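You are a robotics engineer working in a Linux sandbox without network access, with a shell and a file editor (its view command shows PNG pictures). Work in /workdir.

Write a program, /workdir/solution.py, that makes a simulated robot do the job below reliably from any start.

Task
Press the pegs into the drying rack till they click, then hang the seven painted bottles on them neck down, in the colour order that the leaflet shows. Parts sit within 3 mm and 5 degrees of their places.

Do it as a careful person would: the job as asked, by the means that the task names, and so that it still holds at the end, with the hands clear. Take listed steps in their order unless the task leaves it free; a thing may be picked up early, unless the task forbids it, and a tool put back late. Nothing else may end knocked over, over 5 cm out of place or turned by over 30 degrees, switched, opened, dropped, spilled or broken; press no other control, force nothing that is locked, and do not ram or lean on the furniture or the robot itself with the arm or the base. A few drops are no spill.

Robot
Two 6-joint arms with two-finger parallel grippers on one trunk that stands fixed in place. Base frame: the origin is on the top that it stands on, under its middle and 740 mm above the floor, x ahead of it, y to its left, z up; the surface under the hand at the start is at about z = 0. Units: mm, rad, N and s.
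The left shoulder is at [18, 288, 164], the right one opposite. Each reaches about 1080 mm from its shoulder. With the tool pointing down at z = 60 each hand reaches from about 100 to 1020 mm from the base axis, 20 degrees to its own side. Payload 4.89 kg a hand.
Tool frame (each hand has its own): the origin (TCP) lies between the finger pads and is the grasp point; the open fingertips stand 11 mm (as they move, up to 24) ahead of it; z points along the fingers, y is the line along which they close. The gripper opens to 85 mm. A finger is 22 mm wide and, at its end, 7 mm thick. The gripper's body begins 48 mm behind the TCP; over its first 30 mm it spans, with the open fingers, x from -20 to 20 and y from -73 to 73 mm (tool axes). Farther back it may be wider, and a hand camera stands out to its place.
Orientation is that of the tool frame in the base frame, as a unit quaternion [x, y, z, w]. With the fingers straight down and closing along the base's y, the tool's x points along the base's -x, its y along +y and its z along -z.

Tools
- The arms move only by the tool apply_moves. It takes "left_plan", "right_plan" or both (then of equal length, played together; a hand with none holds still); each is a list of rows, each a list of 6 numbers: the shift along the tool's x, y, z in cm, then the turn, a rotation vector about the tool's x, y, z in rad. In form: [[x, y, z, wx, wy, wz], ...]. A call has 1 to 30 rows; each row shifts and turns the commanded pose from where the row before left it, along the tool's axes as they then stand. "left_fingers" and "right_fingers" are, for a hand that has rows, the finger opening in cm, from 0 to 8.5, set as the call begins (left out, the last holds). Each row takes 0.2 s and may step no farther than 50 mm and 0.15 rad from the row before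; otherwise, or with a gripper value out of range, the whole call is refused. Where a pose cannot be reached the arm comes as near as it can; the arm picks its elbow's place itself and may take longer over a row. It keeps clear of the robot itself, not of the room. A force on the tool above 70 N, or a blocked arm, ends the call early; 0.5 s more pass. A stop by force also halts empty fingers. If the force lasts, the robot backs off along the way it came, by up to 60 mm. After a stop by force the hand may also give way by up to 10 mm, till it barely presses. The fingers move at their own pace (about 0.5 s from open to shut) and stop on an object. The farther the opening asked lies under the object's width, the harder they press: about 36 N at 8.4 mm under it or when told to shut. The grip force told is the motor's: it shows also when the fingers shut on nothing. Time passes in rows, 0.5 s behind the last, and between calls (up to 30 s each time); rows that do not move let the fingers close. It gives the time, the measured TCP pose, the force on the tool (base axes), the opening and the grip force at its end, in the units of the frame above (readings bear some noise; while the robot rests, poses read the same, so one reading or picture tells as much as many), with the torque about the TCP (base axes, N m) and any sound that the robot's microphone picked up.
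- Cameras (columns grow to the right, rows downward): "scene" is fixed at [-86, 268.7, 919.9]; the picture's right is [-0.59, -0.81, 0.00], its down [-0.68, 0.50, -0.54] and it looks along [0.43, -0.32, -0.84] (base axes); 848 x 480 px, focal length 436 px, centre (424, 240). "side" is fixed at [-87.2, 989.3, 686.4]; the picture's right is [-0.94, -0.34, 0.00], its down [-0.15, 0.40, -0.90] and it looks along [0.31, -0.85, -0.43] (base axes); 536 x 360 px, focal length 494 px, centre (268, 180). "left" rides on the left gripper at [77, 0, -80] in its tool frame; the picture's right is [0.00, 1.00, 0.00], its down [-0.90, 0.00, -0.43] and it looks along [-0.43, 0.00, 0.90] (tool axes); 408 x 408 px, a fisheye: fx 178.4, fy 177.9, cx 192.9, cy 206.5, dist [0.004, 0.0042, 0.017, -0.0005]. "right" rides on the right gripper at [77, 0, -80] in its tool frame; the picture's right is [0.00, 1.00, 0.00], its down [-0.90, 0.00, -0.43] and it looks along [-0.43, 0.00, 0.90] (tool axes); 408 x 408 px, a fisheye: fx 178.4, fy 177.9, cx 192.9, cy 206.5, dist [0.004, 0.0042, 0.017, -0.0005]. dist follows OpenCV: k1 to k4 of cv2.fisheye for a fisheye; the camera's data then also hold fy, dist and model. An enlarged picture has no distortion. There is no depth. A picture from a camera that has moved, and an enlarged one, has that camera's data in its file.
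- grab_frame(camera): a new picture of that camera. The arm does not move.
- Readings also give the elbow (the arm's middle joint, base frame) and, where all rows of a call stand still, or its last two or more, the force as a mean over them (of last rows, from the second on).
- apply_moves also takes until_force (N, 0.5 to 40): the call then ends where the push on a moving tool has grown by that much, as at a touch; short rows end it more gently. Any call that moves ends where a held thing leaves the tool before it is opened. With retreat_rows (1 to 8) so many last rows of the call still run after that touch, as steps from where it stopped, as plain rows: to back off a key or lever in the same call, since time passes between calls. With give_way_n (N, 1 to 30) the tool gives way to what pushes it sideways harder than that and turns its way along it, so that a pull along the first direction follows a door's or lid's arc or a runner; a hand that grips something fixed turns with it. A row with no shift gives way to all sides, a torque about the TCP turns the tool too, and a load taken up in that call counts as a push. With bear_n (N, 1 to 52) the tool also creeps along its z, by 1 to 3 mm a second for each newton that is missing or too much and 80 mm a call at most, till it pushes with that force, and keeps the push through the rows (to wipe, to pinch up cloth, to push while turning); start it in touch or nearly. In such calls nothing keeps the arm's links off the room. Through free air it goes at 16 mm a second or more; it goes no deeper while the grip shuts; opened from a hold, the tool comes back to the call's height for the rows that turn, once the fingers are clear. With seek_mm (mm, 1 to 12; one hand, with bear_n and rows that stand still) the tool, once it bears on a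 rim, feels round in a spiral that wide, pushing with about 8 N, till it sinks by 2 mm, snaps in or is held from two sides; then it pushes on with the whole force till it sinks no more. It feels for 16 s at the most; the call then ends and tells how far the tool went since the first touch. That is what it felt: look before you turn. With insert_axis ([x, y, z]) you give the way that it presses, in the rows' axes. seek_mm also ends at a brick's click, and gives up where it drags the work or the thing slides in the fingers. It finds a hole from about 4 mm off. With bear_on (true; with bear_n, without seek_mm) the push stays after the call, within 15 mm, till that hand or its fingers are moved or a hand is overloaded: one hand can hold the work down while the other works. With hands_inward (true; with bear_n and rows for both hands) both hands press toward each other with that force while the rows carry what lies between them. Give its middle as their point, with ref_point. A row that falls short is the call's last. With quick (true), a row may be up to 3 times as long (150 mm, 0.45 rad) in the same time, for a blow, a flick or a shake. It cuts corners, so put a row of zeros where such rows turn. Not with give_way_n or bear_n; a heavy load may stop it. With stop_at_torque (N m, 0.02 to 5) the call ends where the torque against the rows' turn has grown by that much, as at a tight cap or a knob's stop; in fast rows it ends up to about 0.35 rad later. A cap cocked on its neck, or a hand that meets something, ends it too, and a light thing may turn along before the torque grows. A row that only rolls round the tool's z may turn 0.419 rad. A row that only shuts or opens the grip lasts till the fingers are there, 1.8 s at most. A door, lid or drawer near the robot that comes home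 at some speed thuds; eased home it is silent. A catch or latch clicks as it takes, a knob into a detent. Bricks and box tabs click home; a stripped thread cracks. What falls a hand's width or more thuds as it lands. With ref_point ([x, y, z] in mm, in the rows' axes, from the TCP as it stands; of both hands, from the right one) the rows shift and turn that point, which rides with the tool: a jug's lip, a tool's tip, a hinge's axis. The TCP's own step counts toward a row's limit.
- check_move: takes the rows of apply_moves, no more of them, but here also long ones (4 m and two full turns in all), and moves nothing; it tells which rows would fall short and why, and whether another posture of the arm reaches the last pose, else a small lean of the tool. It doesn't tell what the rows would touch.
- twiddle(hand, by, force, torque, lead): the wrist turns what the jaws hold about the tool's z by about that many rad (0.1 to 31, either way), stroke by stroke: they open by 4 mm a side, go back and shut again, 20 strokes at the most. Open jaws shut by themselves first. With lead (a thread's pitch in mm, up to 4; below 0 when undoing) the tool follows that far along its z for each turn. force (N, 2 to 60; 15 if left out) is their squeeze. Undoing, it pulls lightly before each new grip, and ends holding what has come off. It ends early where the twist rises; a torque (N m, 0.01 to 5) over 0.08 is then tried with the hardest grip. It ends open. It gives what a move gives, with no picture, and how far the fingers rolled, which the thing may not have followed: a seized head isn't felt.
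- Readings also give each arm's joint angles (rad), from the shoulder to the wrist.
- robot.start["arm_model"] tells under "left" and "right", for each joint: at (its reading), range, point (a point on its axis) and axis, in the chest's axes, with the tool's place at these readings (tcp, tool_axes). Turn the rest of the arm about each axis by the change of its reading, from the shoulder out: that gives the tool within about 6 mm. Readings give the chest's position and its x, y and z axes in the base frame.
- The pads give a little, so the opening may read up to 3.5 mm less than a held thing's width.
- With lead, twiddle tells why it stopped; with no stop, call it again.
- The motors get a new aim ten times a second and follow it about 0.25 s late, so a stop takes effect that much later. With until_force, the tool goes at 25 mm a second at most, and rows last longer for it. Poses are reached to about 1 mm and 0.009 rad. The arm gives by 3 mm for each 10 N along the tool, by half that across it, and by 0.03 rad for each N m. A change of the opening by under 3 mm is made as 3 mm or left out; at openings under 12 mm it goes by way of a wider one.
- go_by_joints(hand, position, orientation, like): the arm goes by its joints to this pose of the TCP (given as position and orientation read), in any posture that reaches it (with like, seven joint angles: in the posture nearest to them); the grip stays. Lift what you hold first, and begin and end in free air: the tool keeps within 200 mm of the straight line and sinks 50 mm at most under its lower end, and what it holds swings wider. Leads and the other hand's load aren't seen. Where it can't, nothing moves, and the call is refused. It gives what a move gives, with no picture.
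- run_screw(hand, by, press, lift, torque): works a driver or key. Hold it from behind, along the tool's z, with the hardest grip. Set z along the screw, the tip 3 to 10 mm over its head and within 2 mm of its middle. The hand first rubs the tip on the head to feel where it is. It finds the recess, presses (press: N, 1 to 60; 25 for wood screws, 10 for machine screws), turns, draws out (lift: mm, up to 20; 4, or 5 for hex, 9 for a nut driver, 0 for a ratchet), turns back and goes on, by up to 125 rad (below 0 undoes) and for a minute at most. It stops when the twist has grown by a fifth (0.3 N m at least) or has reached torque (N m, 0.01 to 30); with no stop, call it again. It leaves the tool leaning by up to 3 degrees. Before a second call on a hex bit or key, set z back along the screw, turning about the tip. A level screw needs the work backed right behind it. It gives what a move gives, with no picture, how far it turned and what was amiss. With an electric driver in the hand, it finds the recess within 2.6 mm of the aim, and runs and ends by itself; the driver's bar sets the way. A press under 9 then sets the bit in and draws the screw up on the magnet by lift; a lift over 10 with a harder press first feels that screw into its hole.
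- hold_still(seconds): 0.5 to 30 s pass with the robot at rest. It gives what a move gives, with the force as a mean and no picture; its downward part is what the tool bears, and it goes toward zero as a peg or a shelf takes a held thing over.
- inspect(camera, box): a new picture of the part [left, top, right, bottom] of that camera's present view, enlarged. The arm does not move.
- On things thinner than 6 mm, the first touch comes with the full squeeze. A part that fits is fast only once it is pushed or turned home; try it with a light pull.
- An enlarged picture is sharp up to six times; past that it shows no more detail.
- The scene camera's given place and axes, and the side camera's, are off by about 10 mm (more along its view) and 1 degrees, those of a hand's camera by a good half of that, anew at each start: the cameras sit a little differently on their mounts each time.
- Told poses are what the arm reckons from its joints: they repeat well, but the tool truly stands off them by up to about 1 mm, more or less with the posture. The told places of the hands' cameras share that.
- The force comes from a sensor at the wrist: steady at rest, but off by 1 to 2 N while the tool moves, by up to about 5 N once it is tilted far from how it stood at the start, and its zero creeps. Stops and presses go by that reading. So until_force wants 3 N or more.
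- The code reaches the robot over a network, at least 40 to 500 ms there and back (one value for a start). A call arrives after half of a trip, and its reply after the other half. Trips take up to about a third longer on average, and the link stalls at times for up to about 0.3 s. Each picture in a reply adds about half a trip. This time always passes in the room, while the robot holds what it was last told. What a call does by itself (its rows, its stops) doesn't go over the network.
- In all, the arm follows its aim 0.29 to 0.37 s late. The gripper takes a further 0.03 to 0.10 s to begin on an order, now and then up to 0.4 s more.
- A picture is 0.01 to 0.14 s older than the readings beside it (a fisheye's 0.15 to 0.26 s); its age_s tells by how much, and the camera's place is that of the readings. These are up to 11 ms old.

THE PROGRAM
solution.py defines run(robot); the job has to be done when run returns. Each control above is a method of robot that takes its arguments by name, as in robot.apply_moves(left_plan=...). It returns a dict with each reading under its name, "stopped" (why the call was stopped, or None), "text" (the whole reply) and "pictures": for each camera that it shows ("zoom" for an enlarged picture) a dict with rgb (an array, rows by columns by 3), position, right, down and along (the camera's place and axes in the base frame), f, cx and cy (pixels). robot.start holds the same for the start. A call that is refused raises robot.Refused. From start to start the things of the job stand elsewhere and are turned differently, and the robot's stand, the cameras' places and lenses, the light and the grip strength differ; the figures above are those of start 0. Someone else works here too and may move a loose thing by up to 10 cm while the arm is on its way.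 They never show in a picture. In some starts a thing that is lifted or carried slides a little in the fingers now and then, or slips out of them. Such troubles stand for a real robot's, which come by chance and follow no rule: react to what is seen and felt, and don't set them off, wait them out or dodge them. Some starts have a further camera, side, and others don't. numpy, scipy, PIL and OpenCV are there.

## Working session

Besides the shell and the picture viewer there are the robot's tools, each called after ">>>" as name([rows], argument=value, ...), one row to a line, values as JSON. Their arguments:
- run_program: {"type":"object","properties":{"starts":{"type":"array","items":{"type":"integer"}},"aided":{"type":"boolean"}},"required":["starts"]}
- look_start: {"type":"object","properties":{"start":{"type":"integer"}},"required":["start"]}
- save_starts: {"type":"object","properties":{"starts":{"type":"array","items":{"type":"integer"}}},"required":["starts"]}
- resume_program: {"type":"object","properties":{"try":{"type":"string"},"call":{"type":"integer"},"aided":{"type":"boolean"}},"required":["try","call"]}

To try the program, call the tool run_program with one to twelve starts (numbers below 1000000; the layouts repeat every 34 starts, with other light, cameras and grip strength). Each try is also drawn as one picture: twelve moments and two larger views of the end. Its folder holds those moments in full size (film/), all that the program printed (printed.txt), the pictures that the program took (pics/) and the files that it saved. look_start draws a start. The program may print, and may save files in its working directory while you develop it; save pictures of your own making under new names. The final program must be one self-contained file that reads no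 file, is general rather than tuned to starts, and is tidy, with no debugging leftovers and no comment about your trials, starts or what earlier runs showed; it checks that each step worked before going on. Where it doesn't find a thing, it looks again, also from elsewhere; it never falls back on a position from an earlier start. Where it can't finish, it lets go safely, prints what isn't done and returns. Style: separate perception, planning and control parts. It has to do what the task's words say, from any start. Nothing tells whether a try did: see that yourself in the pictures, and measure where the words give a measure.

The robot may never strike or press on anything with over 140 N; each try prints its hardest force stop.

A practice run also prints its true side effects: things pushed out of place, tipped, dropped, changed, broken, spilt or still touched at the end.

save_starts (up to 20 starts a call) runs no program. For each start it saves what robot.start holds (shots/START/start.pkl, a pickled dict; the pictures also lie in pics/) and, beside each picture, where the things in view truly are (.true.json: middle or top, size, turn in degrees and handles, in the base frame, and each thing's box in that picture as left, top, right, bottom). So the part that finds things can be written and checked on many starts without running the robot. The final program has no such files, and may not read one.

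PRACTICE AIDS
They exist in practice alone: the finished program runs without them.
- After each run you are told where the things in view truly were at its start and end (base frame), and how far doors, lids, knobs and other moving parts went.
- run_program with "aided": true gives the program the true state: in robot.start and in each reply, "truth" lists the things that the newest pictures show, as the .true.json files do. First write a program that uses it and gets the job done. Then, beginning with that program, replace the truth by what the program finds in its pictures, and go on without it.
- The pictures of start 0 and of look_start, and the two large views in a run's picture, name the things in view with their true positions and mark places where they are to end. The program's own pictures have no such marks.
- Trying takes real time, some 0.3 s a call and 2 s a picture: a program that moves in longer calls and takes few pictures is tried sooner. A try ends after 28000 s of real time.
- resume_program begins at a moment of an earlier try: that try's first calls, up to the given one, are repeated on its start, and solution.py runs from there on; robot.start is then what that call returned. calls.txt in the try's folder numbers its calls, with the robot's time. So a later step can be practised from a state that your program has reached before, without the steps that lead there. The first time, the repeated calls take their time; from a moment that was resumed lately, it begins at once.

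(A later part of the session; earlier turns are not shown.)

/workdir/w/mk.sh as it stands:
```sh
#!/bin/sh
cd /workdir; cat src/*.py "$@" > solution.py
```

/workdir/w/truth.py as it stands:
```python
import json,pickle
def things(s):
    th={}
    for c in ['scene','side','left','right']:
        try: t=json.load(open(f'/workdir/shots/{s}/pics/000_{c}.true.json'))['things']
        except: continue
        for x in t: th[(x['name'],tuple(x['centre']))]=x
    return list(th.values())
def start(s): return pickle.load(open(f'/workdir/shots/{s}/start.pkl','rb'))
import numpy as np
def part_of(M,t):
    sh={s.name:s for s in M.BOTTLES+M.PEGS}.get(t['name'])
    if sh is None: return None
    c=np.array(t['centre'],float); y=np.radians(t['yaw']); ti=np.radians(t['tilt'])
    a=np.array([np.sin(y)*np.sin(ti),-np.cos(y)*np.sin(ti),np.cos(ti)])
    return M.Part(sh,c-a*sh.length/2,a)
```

```bash
cd /workdir; cat src/h_handler.py src/j_job.py; cat w/dev.py
```

```text
class Handler:
    """The steps of the work, each with a check that it has worked."""

    TOUCH, PRESS = 6.0, 50.0
    SIGHTING, PROUD = 46.0, 6.0

    def __init__(self, rig, mover, scout, bench):
        self.rig, self.mover, self.scout, self.bench = rig, mover, scout, bench

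    def close_on(self, hand, pose, part, width):
        """Feel forward to the pose, shut the fingers and make sure that they hold the part."""
        rig, start = self.rig, self.rig.aim[hand]
        stopped = rig.feel(hand, pose, self.TOUCH)
        opening, short = rig.gap(hand), norm(rig.pose(hand)[:3, 3] - pose[:3, 3])
        if not stopped or short < 4:
            if -5 < rig.set_gap(hand, 0) - width < 5:
                return
            stopped = f"the fingers shut to {rig.gap(hand):.0f} mm"
            rig.set_gap(hand, opening)
        rig.slide(hand, start, rest=0)
        raise Moved(f"the {hand} hand missed the {part}: {stopped}")

    def let_go(self, hand, play):
        """Open the fingers by that much each and back the hand off."""
        rig = self.rig
        rig.load[hand] = None
        rig.set_gap(hand, rig.gap(hand) + 2 * play + 1)
        self.mover.check(rig.slide(hand, backed_off(rig.aim[hand], BACK_OFF), 160))

    def take(self, part, reach):
        """Look at a loose part once more from just above it, grip it and lift it."""
        rig, hand, load = self.rig, reach.hand, reach.grip.load
        self.mover.go(hand, reach.clear, np.linspace(rig.arms[hand].joints(reach.pose), reach.raised, 4), reach.opening, load)
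        seen = self.scout.confirm(hand, part)
        pose = nearest_holding_pose(reach.pose, part.moved(np.linalg.inv(reach.pose)), seen)
        self.mover.check(rig.slide(hand, backed_off(pose, BACK_OFF - 15), gap=reach.opening, rest=0))
        self.close_on(hand, pose, part, reach.grip.width)
        self.bench.loose.remove(part)
        rig.load[hand] = replace(load, colour=part.colour)
        self.mover.check(rig.slide(hand, shifted(rig.aim[hand], reach.lift), 150))
        if part.lying:
            self.scout.measure_load(hand)

    def pass_on(self, giver, grip, bound_for):
        """Give the load to the other hand, which takes it with that grip and is then bound for that posture."""
        rig, mover, taker = self.rig, self.mover, other_hand(giver)
        opening = grip.width + 2 * PASSING_PLAY
        found = meetings(rig.bulk(giver), rig.load[giver], Bulk(rig.arms[taker], opening), grip,
                         (rig.joints(giver), bound_for), mover.room())
        for meeting in itertools.islice(found, 4):
            mover.go(giver, meeting.giving, [meeting.leaving])
            if mover.travel(taker, meeting.clear, [meeting.taking], opening):
                break
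            rig.arms[taker].failed.append(meeting.clear)
        else:
            raise Blocked("the hands find no place to meet")
        self.scout.measure_load(giver, helper=taker)
        part = rig.held(giver)
        pose = nearest_holding_pose(rig.arms[taker].pose(meeting.taking), grip.load, part)
        mover.check(rig.slide(taker, backed_off(pose, BACK_OFF - 15), gap=opening, rest=0))
        self.close_on(taker, pose, part, grip.width)
        rig.load[taker] = replace(grip.load, colour=part.colour)
        self.let_go(giver, 10)

    def carry_to(self, hand, goal, plays):
        """Carry the load to high above the goal, in a posture from which the hand can go straight down to it."""
        rig, mover = self.rig, self.mover
        height = np.clip(-dot(rig.load[hand].foot, rig.load[hand].axis), 10, goal.shape.length - 10)
        options = reaches(hand, rig.arms[hand], goal, [Grip(rig.load[hand], height, 0)], plays, mover.room())
        if not options:
            raise Blocked(f"the {hand} hand has no room to put the {goal} in its place")
        reach = min(options, key=lambda reach: reach.cost + 0.15 * travel(rig.joints(hand), reach.raised))
        mover.go(hand, reach.raised, [rig.arms[hand].joints(reach.pose)])

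    def line_up(self, hand, index, goal, entry):
        """Bring the load to just over the entry's height, in line with its place as the hand's camera sees both.
        Returns the pose that has it at its goal."""
        rig, mover = self.rig, self.mover
        self.carry_to(hand, goal, MOUNTING_PLAYS)
        rise, off = entry - min(goal.foot[2], goal.end[2]), np.zeros(3)
        for _ in range(4):
            over = replace(goal, foot=goal.foot + off + (rise + self.SIGHTING) * Z)
            mover.check(rig.slide(hand, nearest_holding_pose(rig.aim[hand], rig.load[hand], over), rest=2))
            self.scout.measure_load(hand)
            off = self.scout.sight_place(hand, index)
            held = rig.held(hand)
            if max(norm((point - goal.foot - off)[:2]) for point in (held.foot, held.end)) < 2.5:
                break
        seat = nearest_holding_pose(rig.aim[hand], rig.load[hand], replace(goal, foot=goal.foot + off))
        mover.check(rig.slide(hand, shifted(seat, (rise + 10) * Z), rest=0))
        return seat

    def withdraw(self, hand, hover):
        """Take a load that has not gone in straight up to the height of that pose."""
        rig = self.rig
        self.mover.check(rig.slide(hand, shifted(rig.aim[hand], -rig.height_over(hand, hover) * Z), rest=0))

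    def stick_in(self, hand, seat):
        """Lower a peg into the hole under it, and tell whether it went in. Where it lands on the rim, try just beside."""
        rig, hover, weight = self.rig, self.rig.aim[hand], self.rig.weigh(hand)
        for aside in [0 * X, *(2.2 * heading(np.radians([0, 180, 60, 240, 120, 300])))]:
            if aside.any():
                self.mover.check(rig.slide(hand, shifted(seat, aside + rig.height_over(hand, seat) * Z), rest=0))
            rig.feel(hand, shifted(seat, aside), 8, step=2.5)
            self.mover.check()
            if rig.height_over(hand, seat) < HOLE_DEPTH - 6:
                return True
            # A peg that has slid in the fingers also stops early, but then the hole holds it back.
            stop = rig.aim[hand]
            self.mover.check(rig.slide(hand, shifted(stop, 5 * Z), 25, rest=0))
            if rig.weigh(hand) > weight + 1.5:
                rig.feel(hand, stop, 12)
                return True
        self.withdraw(hand, hover)
        return False

    def plant_peg(self, hand, index):
        """Stick the held peg into a hole of the rack, deep enough to stand there."""
        goal = self.bench.seated_peg(index)
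        if not self.stick_in(hand, self.line_up(hand, index, goal, RACK_SIZE[2])):
            raise Trouble(f"the {goal} does not go into its hole")
        self.bench.pegs[index] = replace(goal, foot=goal.foot + self.PROUD * Z)
        self.let_go(hand, 4)

    def press_peg(self, index):
        """Press a peg that stands in its hole home with the shut fingertips."""
        rig, mover, peg, goal = self.rig, self.mover, self.bench.pegs[index], self.bench.seated_peg(index)
        options = [(cost + travel(rig.joints(hand), q), hand, q) for hand in HANDS
                   for cost, q in press_postures(rig.arms[hand], peg, rig.aim[hand][:3, 0], mover.room().without(peg))]
        if not options:
            raise Blocked(f"no hand has room to press the {peg}")
        _, hand, q = min(options, key=lambda option: option[0])
        mover.go(hand, q, gap=0)
        over, tips = rig.arms[hand].pose(q), fingertip_reach(0)
        for seconds, silent in ((1.6, 0.5), (3.0, 2.0)):
            mover.check(rig.slide(hand, backed_off(over, 8 - PRESS_HOVER), gap=0, rest=0))
            if not rig.feel(hand, backed_off(over, -PRESS_HOVER - self.PROUD - 6), 4):
                mover.check(rig.slide(hand, over))
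                del self.bench.pegs[index]
                self.bench.doubtful.add(index)
                raise Moved(f"the {peg} is not felt in its hole")
            clicked = rig.press(hand, self.PRESS, seconds)
            proud = place(rig.pose(hand), tips * Z)[2] - goal.end[2]
            mover.check(rig.slide(hand, over))
            if -6 < proud < (2.0 if clicked else silent):
                self.bench.pegs[index] = goal
                return self.bench.clicked.add(index)
        raise Trouble(f"the {peg} does not click home")

    def hang_bottle(self, hand, index):
        """Lower the held bottle over a peg till the peg bears it, and let go."""
        rig, goal = self.rig, self.bench.hung_bottle(index)
        seat = self.line_up(hand, index, goal, self.bench.pegs[index].end[2])
        hover = rig.aim[hand]
        touched = rig.feel(hand, shifted(seat, -8 * Z), 4, step=5)
        self.mover.check()
        if not touched or rig.height_over(hand, seat) > 10:
            self.withdraw(hand, hover)
            raise Trouble(f"the {goal} does not go over its peg")
        self.bench.bottles[index] = goal
        self.let_go(hand, 4)

    def rests(self, hand):
        """Where the load could be put down as it hangs in the hand: in a free slot of the holder, or on a clear spot of
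        the table."""
        bench, load, room = self.bench, self.rig.load[hand], self.mover.room()
        slots = [slot for slot in bench.slots if load.shape in PEGS and not load.lying and room.distance(slot[None] + 100 * Z) > 10]
        spots = level_grid(40, 0.0).reshape(-1, 3)
        spots = spots[(spots[:, 0] > 150) & (spots[:, 0] < 400) & (spots[:, 1] < bench.rack[1, 3])]
        spots = spots[replace(room, floor=-100).distance(spots + 20 * Z) > 75]
        axes = heading(np.arange(4) * np.pi / 2) if load.lying else [-np.sign(load.axis[2]) * Z]
        height = load.shape.radius if load.lying else load.shape.length / 2
        for spot in slots + sorted(spots, key=lambda spot: norm(spot - self.rig.held(hand).middle))[:30]:
            for axis in axes:
                yield replace(load, foot=spot + height * Z - load.shape.length / 2 * axis, axis=axis)

    def set_down(self, hand):
        """Put the load down safely and let go."""
        rig, mover, load = self.rig, self.mover, self.rig.load[hand]
        for goal in self.rests(hand):
            try:
                self.carry_to(hand, goal, MOUNTING_PLAYS)
            except Blocked:
                continue
            seat = nearest_holding_pose(rig.aim[hand], load, goal)
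            mover.check(rig.slide(hand, shifted(seat, 60 * Z), rest=0))
            if load.shape in PEGS and not load.lying:
                if not self.stick_in(hand, seat):
                    continue
            else:
                rig.feel(hand, shifted(seat, -8 * Z), 4)
                mover.check()
            self.bench.loose.append(rig.held(hand))
            return self.let_go(hand, 6)
        raise Blocked(f"there is no clear spot for the {load}")


# ======================================================================================
# The job
# ======================================================================================

class Job:
    """Does the steps in the leaflet's order, and gets over what goes wrong on the way."""

    PATIENCE = 24

    def __init__(self, robot):
        self.rig, self.bench = Rig(robot), Bench()
        self.mover = Mover(self.rig, self.bench)
        self.scout = Scout(self.rig, self.mover, self.bench)
        self.handler = Handler(self.rig, self.mover, self.scout, self.bench)
        self.stale, self.rehung = False, Counter()

    def holders(self):
        return [hand for hand in HANDS if self.rig.load[hand] is not None]

    def goals(self):
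        """By place, what is to go into the rack next: first all pegs, the long ones ahead, then the bottles."""
        bench, places = self.bench, range(len(HOLES))
        return ({index: bench.seated_peg(index) for index in places if index not in bench.pegs}
                or {index: bench.hung_bottle(index) for index in places if index not in bench.bottles})

    def next_errand(self):
        """A place and an errand for it. What stands in a shoulder's way is taken first, and put there last; an arm
        works close to the robot itself only where nothing else is left to do."""
        rig, bench, options = self.rig, self.bench, []
        for (index, goal), caution in itertools.product(self.goals().items(), (0, -10, -20)):
            parts = [part for part in bench.loose if (part.shape, part.colour) == (goal.shape, goal.colour)]
            clears = any(in_shoulders_way(part, rig.arms) for part in parts)
            options.append(((in_shoulders_way(goal, rig.arms), -caution, not clears), index, goal, parts, caution))
        for _, index, goal, parts, caution in sorted(options, key=lambda option: option[0]):
            errand = choose_errand(goal, parts, rig.arms, {hand: rig.joints(hand) for hand in HANDS}, self.mover.room(), caution)
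            if errand:
                return index, errand
        for arm in rig.arms.values():
            arm.failed.clear()
        raise Lacking("no part that is wanted next is in reach")

    def deliver(self, index, errand):
        """Get the held part into its place; if that keeps failing, set it down."""
        handler, mount, patience = self.handler, errand.mount, self.PATIENCE / 2
        while patience > 0:
            try:
                if self.rig.load[mount.hand] is None:
                    handler.pass_on(errand.pick.hand, mount.grip, mount.raised)
                return (handler.plant_peg if errand.part.shape in PEGS else handler.hang_bottle)(mount.hand, index)
            except Trouble as trouble:
                if not self.holders():
                    self.bench.doubtful.add(index)
                    raise
                print(f"Trying again: {trouble}.")
                patience -= trouble.weight
                if not isinstance(trouble, Blocked):
                    self.clear_hands()
                    self.scout.look_at_rack()
        raise Trouble(f"the {errand.part} does not get to its place")

    def take_stock(self):
        """After a mishap: see whether a part has ended up in its place, and find the loose ones afresh."""
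        bench = self.bench
        self.clear_hands()
        views = self.scout.look_at_rack()
        for index in bench.doubtful:
            if index not in bench.pegs:
                for peg in standing_pegs(views, bench.seated_peg(index).foot[None]):
                    bench.pegs[index] = replace(peg, shape=PEG_FOR[index], foot=peg.foot + self.handler.PROUD * Z)
            elif index in bench.clicked and index not in bench.bottles and self.scout.hanging_at(views, index):
                bench.bottles[index] = bench.hung_bottle(index)
        bench.doubtful.clear()
        self.scout.search()
        self.stale = False

    def check_bottles(self):
        """Tell whether every bottle is seen to hang right. One that does not is to be hung anew."""
        bench, views = self.bench, self.scout.look_at_rack()
        if not views:
            raise Blocked("no camera gets a sight of the rack")
        hanging = {index: self.scout.hanging_at(views, index) for index in bench.bottles}
        for index, seen in hanging.items():
            if seen is None:
                del bench.bottles[index]
                bench.doubtful.add(index)
                self.stale = True
        for index, seen in () if self.stale else hanging.items():
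            goal = bench.hung_bottle(index)
            if not self.rehung[index] and (norm((seen.middle - goal.middle)[:2]) > 3 or angle_between(seen.axis, goal.axis) > 0.08):
                self.rehung[index] += 1
                bench.loose.append(seen)
                del bench.bottles[index]
                bench.doubtful.add(index)
                break
        return len(bench.bottles) == len(HOLES)

    def advance(self):
        """Do the next step. Tells whether the job is done."""
        bench = self.bench
        for hand in self.holders():
            self.handler.set_down(hand)
        if self.stale:
            self.take_stock()
        self.mover.limit_pans()
        for index in bench.pegs.keys() - bench.clicked:
            self.handler.press_peg(index)
        if not self.goals():
            return self.check_bottles()
        index, errand = self.next_errand()
        self.handler.take(errand.part, errand.pick)
        self.mover.limit_pans()
        self.deliver(index, errand)
        return False

    def work(self):
        """Go on step by step. Setbacks wear the patience down, and each further part in its place restores it."""
        self.scout.survey()
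        patience, most = self.PATIENCE, 0
        while patience > 0:
            try:
                if self.advance():
                    return
            except Trouble as trouble:
                print(f"Setback: {trouble}.")
                self.stale |= isinstance(trouble, (Dropped, Moved))
                patience -= trouble.weight
            done = len(self.bench.clicked) + len(self.bench.bottles)
            if done > most:
                patience, most = self.PATIENCE, done
        raise Trouble("there were too many setbacks in a row")

    def clear_hands(self):
        for hand in HANDS:
            self.mover.rise(hand, 330)

    def wind_up(self):
        """Set down what is still held, take the hands away, and tell what is not done."""
        try:
            for hand in self.holders():
                self.handler.set_down(hand)
            self.clear_hands()
        except Trouble as trouble:
            print(f"The hands are not clear: {trouble}.")
        undone = [f"the {shape.name} for place {index + 1} is not pressed home"
                  for index, shape in enumerate(PEG_FOR) if index not in self.bench.clicked]
        undone += [f"the {shape.name} for place {index + 1} is not hung"
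                   for index, shape in enumerate(BOTTLE_FOR) if index not in self.bench.bottles]
        print("Not done: " + "; ".join(undone) + "." if undone else "All pegs are pressed home and all bottles hang.")


def run(robot):
    job = Job(robot)
    try:
        job.work()
    except Trouble as trouble:
        print(f"Stopping: {trouble}.")
    job.wind_up()


# ---- development logging ----
import pickle,contextlib,traceback,sys,time
_run=run
def run(robot):
    LOG=[]; J=[]; np.set_printoptions(suppress=True,precision=1,linewidth=250)
    def T(): return round(J[0].rig.state['time'])
    ji=Job.__init__
    def init(s,r): ji(s,r); J.append(s)
    Job.__init__=init
    vo=Rig.view_of
    def view_of(s,pic,cam):
        v=vo(s,pic,cam); f=sys._getframe(); names=[]
        while f: names.append(f.f_code.co_name); f=f.f_back
        tag=[n for n in names if n in('overview','trim_cameras','read_leaflet','second_look','confirm','measure_load','sight_place','look_at_rack')]
        tag={'overview':'tile','trim_cameras':'cal','measure_load':'load'}.get(tag[0],tag[0]) if tag else ''
        LOG.append(dict(tag=tag,camera=cam,rgb=v.rgb,told=v.told,focal=v.focal,centre=v.centre,dist=v.dist,balls=v.balls.astype(np.float32),tcp=s.pose(cam),tcps={h:s.pose(h) for h in HANDS},time=s.state['time'],gap=s.gap(cam),
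            held={h:(p.shape.name,p.foot,p.axis) for h in HANDS if s.load[h] is not None for p in [s.held(h)]},
            parts=[(p.shape.name,p.foot,p.axis,p.colour) for p in J[0].bench.parts],truth=s.last_truth))
        return v
    Rig.view_of=view_of; Rig.last_truth=None
    class R:
        def __getattr__(s,k):
            f=getattr(robot,k)
            if k not in('inspect','grab_frame'): return f
            def g(**a):
                r=f(**a); Rig.last_truth=r.get('truth'); return r
            return g
    def near(p):
        ts=[t for t in Rig.last_truth or [] if t['name']==p.shape.name]
        if not ts: return ''
        t=min(ts,key=lambda t:norm(t['centre']-p.middle)); return f" err {p.middle-t['centre']} tilt {np.degrees(angle_between(p.axis,Z)):.1f}/{t['tilt']}"
    def wrap(owner,name,say):
        f=owner[name] if isinstance(owner,dict) else getattr(owner,name)
        def g(*a,**k):
            r=f(*a,**k); m=say(r,*a,**k)
            if m: print(T(),name,m)
            return r
        owner.__setitem__(name,g) if isinstance(owner,dict) else setattr(owner,name,g)
    G=globals(); last={}
    wrap(G,'refit',lambda r,*a,**k:last.update(fit=r[1]))
    wrap(G,'fit_outline',lambda r,*a,**k:last.update(out=r))
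    cs=lambda f:f'c{f.clarity:.2f}/{f.seen:.1f}'
    wrap(G,'calibrate',lambda r,*a:f'{r[0][:3,3]} {np.degrees(np.arctan2(r[0][1,0],r[0][0,0])):.2f} {r[1]}')
    wrap(G,'fit_load',lambda r,V,p,t:f'{len(V)} {cs(r[1])} foot {(r[0].foot-p.foot)@t[:3,:3]} end {(r[0].end-p.end)@t[:3,:3]}'+near(r[0]))
    wrap(Scout,'search',lambda r,s,*a:f'{s.bench.order} missing {[(k[0].name,k[1]) for k in s.bench.missing()]} '+str([(str(p),p.middle.round().tolist(),'L'*int(p.lying)) for p in s.bench.loose if p.shape in BOTTLES or p.lying]))
    wrap(Scout,'confirm',lambda r,s,h,p:f'{cs(last["fit"])} {r.middle-p.middle}'+near(r))
    wrap(Scout,'sight_place',lambda r,s,h,i:f'{cs(last["out"])} {r@s.rig.pose(h)[:3,:3]}')
    wrap(Scout,'hanging_at',lambda r,s,V,i:f'{i} {cs(last["fit"])} '+(f'{r} {r.middle-s.bench.hung_bottle(i).middle}'+near(r) if r else 'none'))
    wrap(Job,'next_errand',lambda r,s:f'==== {r[0]} {r[1].part} {r[1].part.middle.round()} {r[1].pick.hand} {r[1].pick.grip.height:.0f} {r[1].pick.grip.load.axis} > {r[1].mount.hand} {r[1].mount.grip.load.axis}')
    wrap(Rig,'feel',lambda r,s,h,g,f,**k:f'short {(g[:3,3]-s.pose(h)[:3,3])@g[:3,:3]} F {s.force(h)} rot {1000*step_between(s.pose(h),g)[3:]}' if r else '')
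    wrap(Rig,'press',lambda r,s,h,*a:f'{r} z {s.pose(h)[2,3]-24:.1f} F {s.force(h)}')
    wrap(Rig,'weigh',lambda r,s,h:f'{r:.1f}')
    wrap(Rig,'would_reach',lambda r,s,h,w:'' if r else f'NO {h} {np.round(w[-1],2).tolist()}')
    wrap(G,'rack_move',lambda r,V,rack,c:f'{cs(last["out"])} '+('none' if r is None else f'{(r@rack)[:3,3]} by {(r@rack-rack)[:3,3]}'))
    wrap(Handler,'set_down',lambda r,s,h:'done')
    with open('out.txt','w',buffering=1) as f, contextlib.redirect_stdout(f):
        try: _run(R())
        except Exception: traceback.print_exc(file=f)
        print('END',T())
    B=J[0].bench
    pickle.dump(dict(log=LOG,rack=B.rack,plan=B.plan,slots=B.slots,order=B.order,trims={h:(t.mount,t.tint) for h,t in J[0].rig.trims.items()}),open('log.pkl','wb'))
    print('\n'.join(l[:160] for l in open('out.txt').read().split('\n') if l and not l[0].isdigit())[-900:])
```

```bash
cd /workdir/w; cat t9.py; cat fake.py; cat rep.py
```

```text
# kinematic run of the real Job with perception replaced by the truth
import sys,time,io,contextlib,os
from ds import *
from fake import Fake
from truth import things
for n in map(int,sys.argv[1:]):
    M=build(); th=things(n); P=truth_parts(M,th); rack=true_rack(M,th)
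    pegs=sorted([p for p in P if p.shape in M.PEGS],key=lambda p:p.foot[1]); bc=np.mean([p.middle for p in pegs],0)-[110,0,0]
    bot=[p for p in P if p.shape in M.BOTTLES]
    for p in bot:
        if p.lying and p.axis@(p.middle-bc)<0: p.foot,p.axis=p.end,-p.axis
    order='black pink black pink white blue pink'.split(); rnd=np.random.default_rng(n)
    for sh,cols in ((M.CORDIAL,order[:3]),(M.MINI,order[3:])):
        for p,c in zip([p for p in bot if p.shape is sh],rnd.permutation(cols)): p.colour=str(c)
    L=([t for t in th if 'leaflet' in t['name'] and 'drying' in t['name']]+[dict(centre=[rack[0,3]+335,rack[1,3]-90,133],yaw=-90)])[0]
    f=M.heading(np.radians(L['yaw']+90)); left=np.cross(M.Z,f); up=np.cos(0.54)*M.Z+np.sin(0.54)*f
    plan=M.pose_of(np.array(L['centre'])*[1,1,0]-96*f+64.5*up-126*left,up,np.cross(up,left))
    M.find_rack=lambda v:rack; M.bottle_guesses=lambda v,r:list(bot); M.rack_tint=lambda v,r:np.zeros(3); cal=[]
    def calibrate(V,r,t): cal.append(len(V)); return rack,dict(left=9,right=9)
    M.calibrate=calibrate; M.find_holder=lambda v,r:np.array([p.foot for p in pegs]); M.standing_pegs=lambda v,s:list(pegs); M.find_plan=lambda v,s:plan
    M.rack_move=lambda *a:np.eye(4); M.read_plan=lambda *a:order; M.find_bottles=lambda v,r:list(bot)
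    S=M.Scout; S.second_look=lambda s,v,p:p; S.confirm=lambda s,h,p:(pegs.remove(p) if p in pegs else bot.remove(p) if p in bot else None) or p; S.measure_load=lambda *a,**k:None; S.sight_place=lambda *a:np.zeros(3); S.hanging_at=lambda s,v,i:s.bench.hung_bottle(i)
    la=S.look_around; looks=[]
    def look(s,*a): r=la(s,*a); looks.append(len(r)); return r
    S.look_around=look
    if os.environ.get('HOOK'): exec(open(os.environ['HOOK']).read())
    t=time.time(); fk=Fake(n,M); o=io.StringIO()
    with contextlib.redirect_stdout(o):
        try: M.run(fk)
        except Exception as e: print('CRASH',repr(e))
    print(n,round(fk.st['time']),fk.calls,round(time.time()-t),looks,o.getvalue().replace('All pegs are pressed home and all bottles hang.\n','OK')[:500].replace('\n',' | '),flush=True)
"""kinematic stand-in for the robot, to try planning offline"""
import sys,copy; sys.path.insert(0,'/workdir/w')
import numpy as np
from truth import start,things
class Fake:
    class Refused(Exception): pass
    def __init__(s,n,M):
        s.M=M; s.n=n; s.start=start(n); s.start['truth']=things(n); s.st={k:v for k,v in s.start.items() if k not in('pictures',)}
        s.arms={h:M.Arm(s.start['arm_model'][h],np.array(s.start['chest position'])) for h in M.HANDS}; s.calls=0
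        s.T={h:s.arms[h].pose(np.array(s.st[h+'_joint angles'])[M.Arm.MOVING]) for h in M.HANDS}
        s.mount={h:np.linalg.inv(s.T[h])@M.View(s.start['pictures'][h],h,M.Trim(),None).told for h in M.HANDS}
    def setq(s,h,q):
        s.T[h]=T=s.arms[h].pose(q); s.st[h+'_joint angles']=list(np.insert(q,2,0)); s.st[h+'_position']=list(T[:3,3]); s.st[h+'_orientation']=list(s.M.Rotation.from_matrix(T[:3,:3]).as_quat())
    def apply_moves(s,**k):
        s.calls+=1
        for h in s.M.HANDS:
            if h+'_plan' in k:
                rows=k[h+'_plan']; assert 1<=len(rows)<=30,len(rows); T=s.T[h]
                for r in rows:
                    r=np.array(r); assert np.linalg.norm(r[:3])<=5 and np.linalg.norm(r[3:])<=0.15,r
                    T=T@s.M.pose_from_vector(r*[10,10,10,1,1,1])
                if np.abs(rows).max()>1e-9: s.setq(h,s.arms[h].joints(T))
                s.st['time']+=0.2*len(rows)+0.7
                if h+'_fingers' in k:
                    g=k[h+'_fingers']*10
                    if g==0 and len(rows)==3: g=sys._getframe(3).f_locals.get('width',0)
                    s.st[h+'_finger_gap']=g
        s.st['text']='heard: snap' if 'bear_n' in k else '';s.st['stopped']=None
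        if 'until_force' in k and sys._getframe(3).f_code.co_name in('press_peg','hang_bottle'):
            h=[h for h in s.M.HANDS if h+"_plan" in k][0]; back=8 if sys._getframe(3).f_code.co_name=='hang_bottle' else 6
            s.setq(h,s.arms[h].joints(s.M.shifted(s.T[h],back*s.M.Z))); s.st['stopped']='touch'
        if 0: pass
        return dict(s.st)
    def go_by_joints(s,hand,position,orientation,like):
        s.setq(hand,np.array(like)[s.M.Arm.MOVING]); s.st['time']+=1.5; return dict(s.st)
    def pic(s,h):
        p=dict(s.start['pictures'][h]); C=s.T[h]@s.mount[h]; p['right'],p['down'],p['along'],p['position']=C[:3].T; return p
    def grab_frame(s,camera): return dict(pictures={camera:s.pic(camera)})
    def inspect(s,camera,box): return dict(pictures={'zoom':s.pic(camera)})
    def check_move(s,**k): return dict(text='every row is in reach')
# truth-based report on runs
import sys,glob,pickle,re,numpy as np
for d in sorted(sum([glob.glob(f'/workdir/runs/{a}*') for a in sys.argv[1:]],[])):
    L=open(d+'/out.txt').read().split('\n')
    c=lambda k:[float(m.group(1)) for l in L if k in l for m in [re.search(r' c(\d\.\d+)/(?!0\.0)',l)] if m]
    hang=[l for l in L if 'hanging_at' in l][-7:]
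    off=[np.hypot(*map(float,re.findall(r'-?\d+\.\d*',l.split('[')[1])[:2])) for l in hang if '[' in l]
    print(d.split('/')[-1],'minc',*[f'{k[:4]} {min(c(k),default=0):.2f}' for k in('confirm','fit_load','sight_place','hanging_at','rack_move')],f'maxoff {max(off,default=-1):.1f}','weigh',sum(' weigh ' in l for l in L),'NO',sum('would_reach' in l for l in L),'|',' '.join(l[:90] for l in L if l and not l[0].isdigit())[-330:].replace('All pegs are pressed home and all bottles hang.','OK'))
```

```bash
cd /workdir; w/mk.sh w/dev.py; cd w; timeout 500 python t9.py 1 9 2>&1 | tail -20
```

```text
1 750 286 22 [5, 5, 3] OK
9 747 285 27 [5, 5, 3] OK
```

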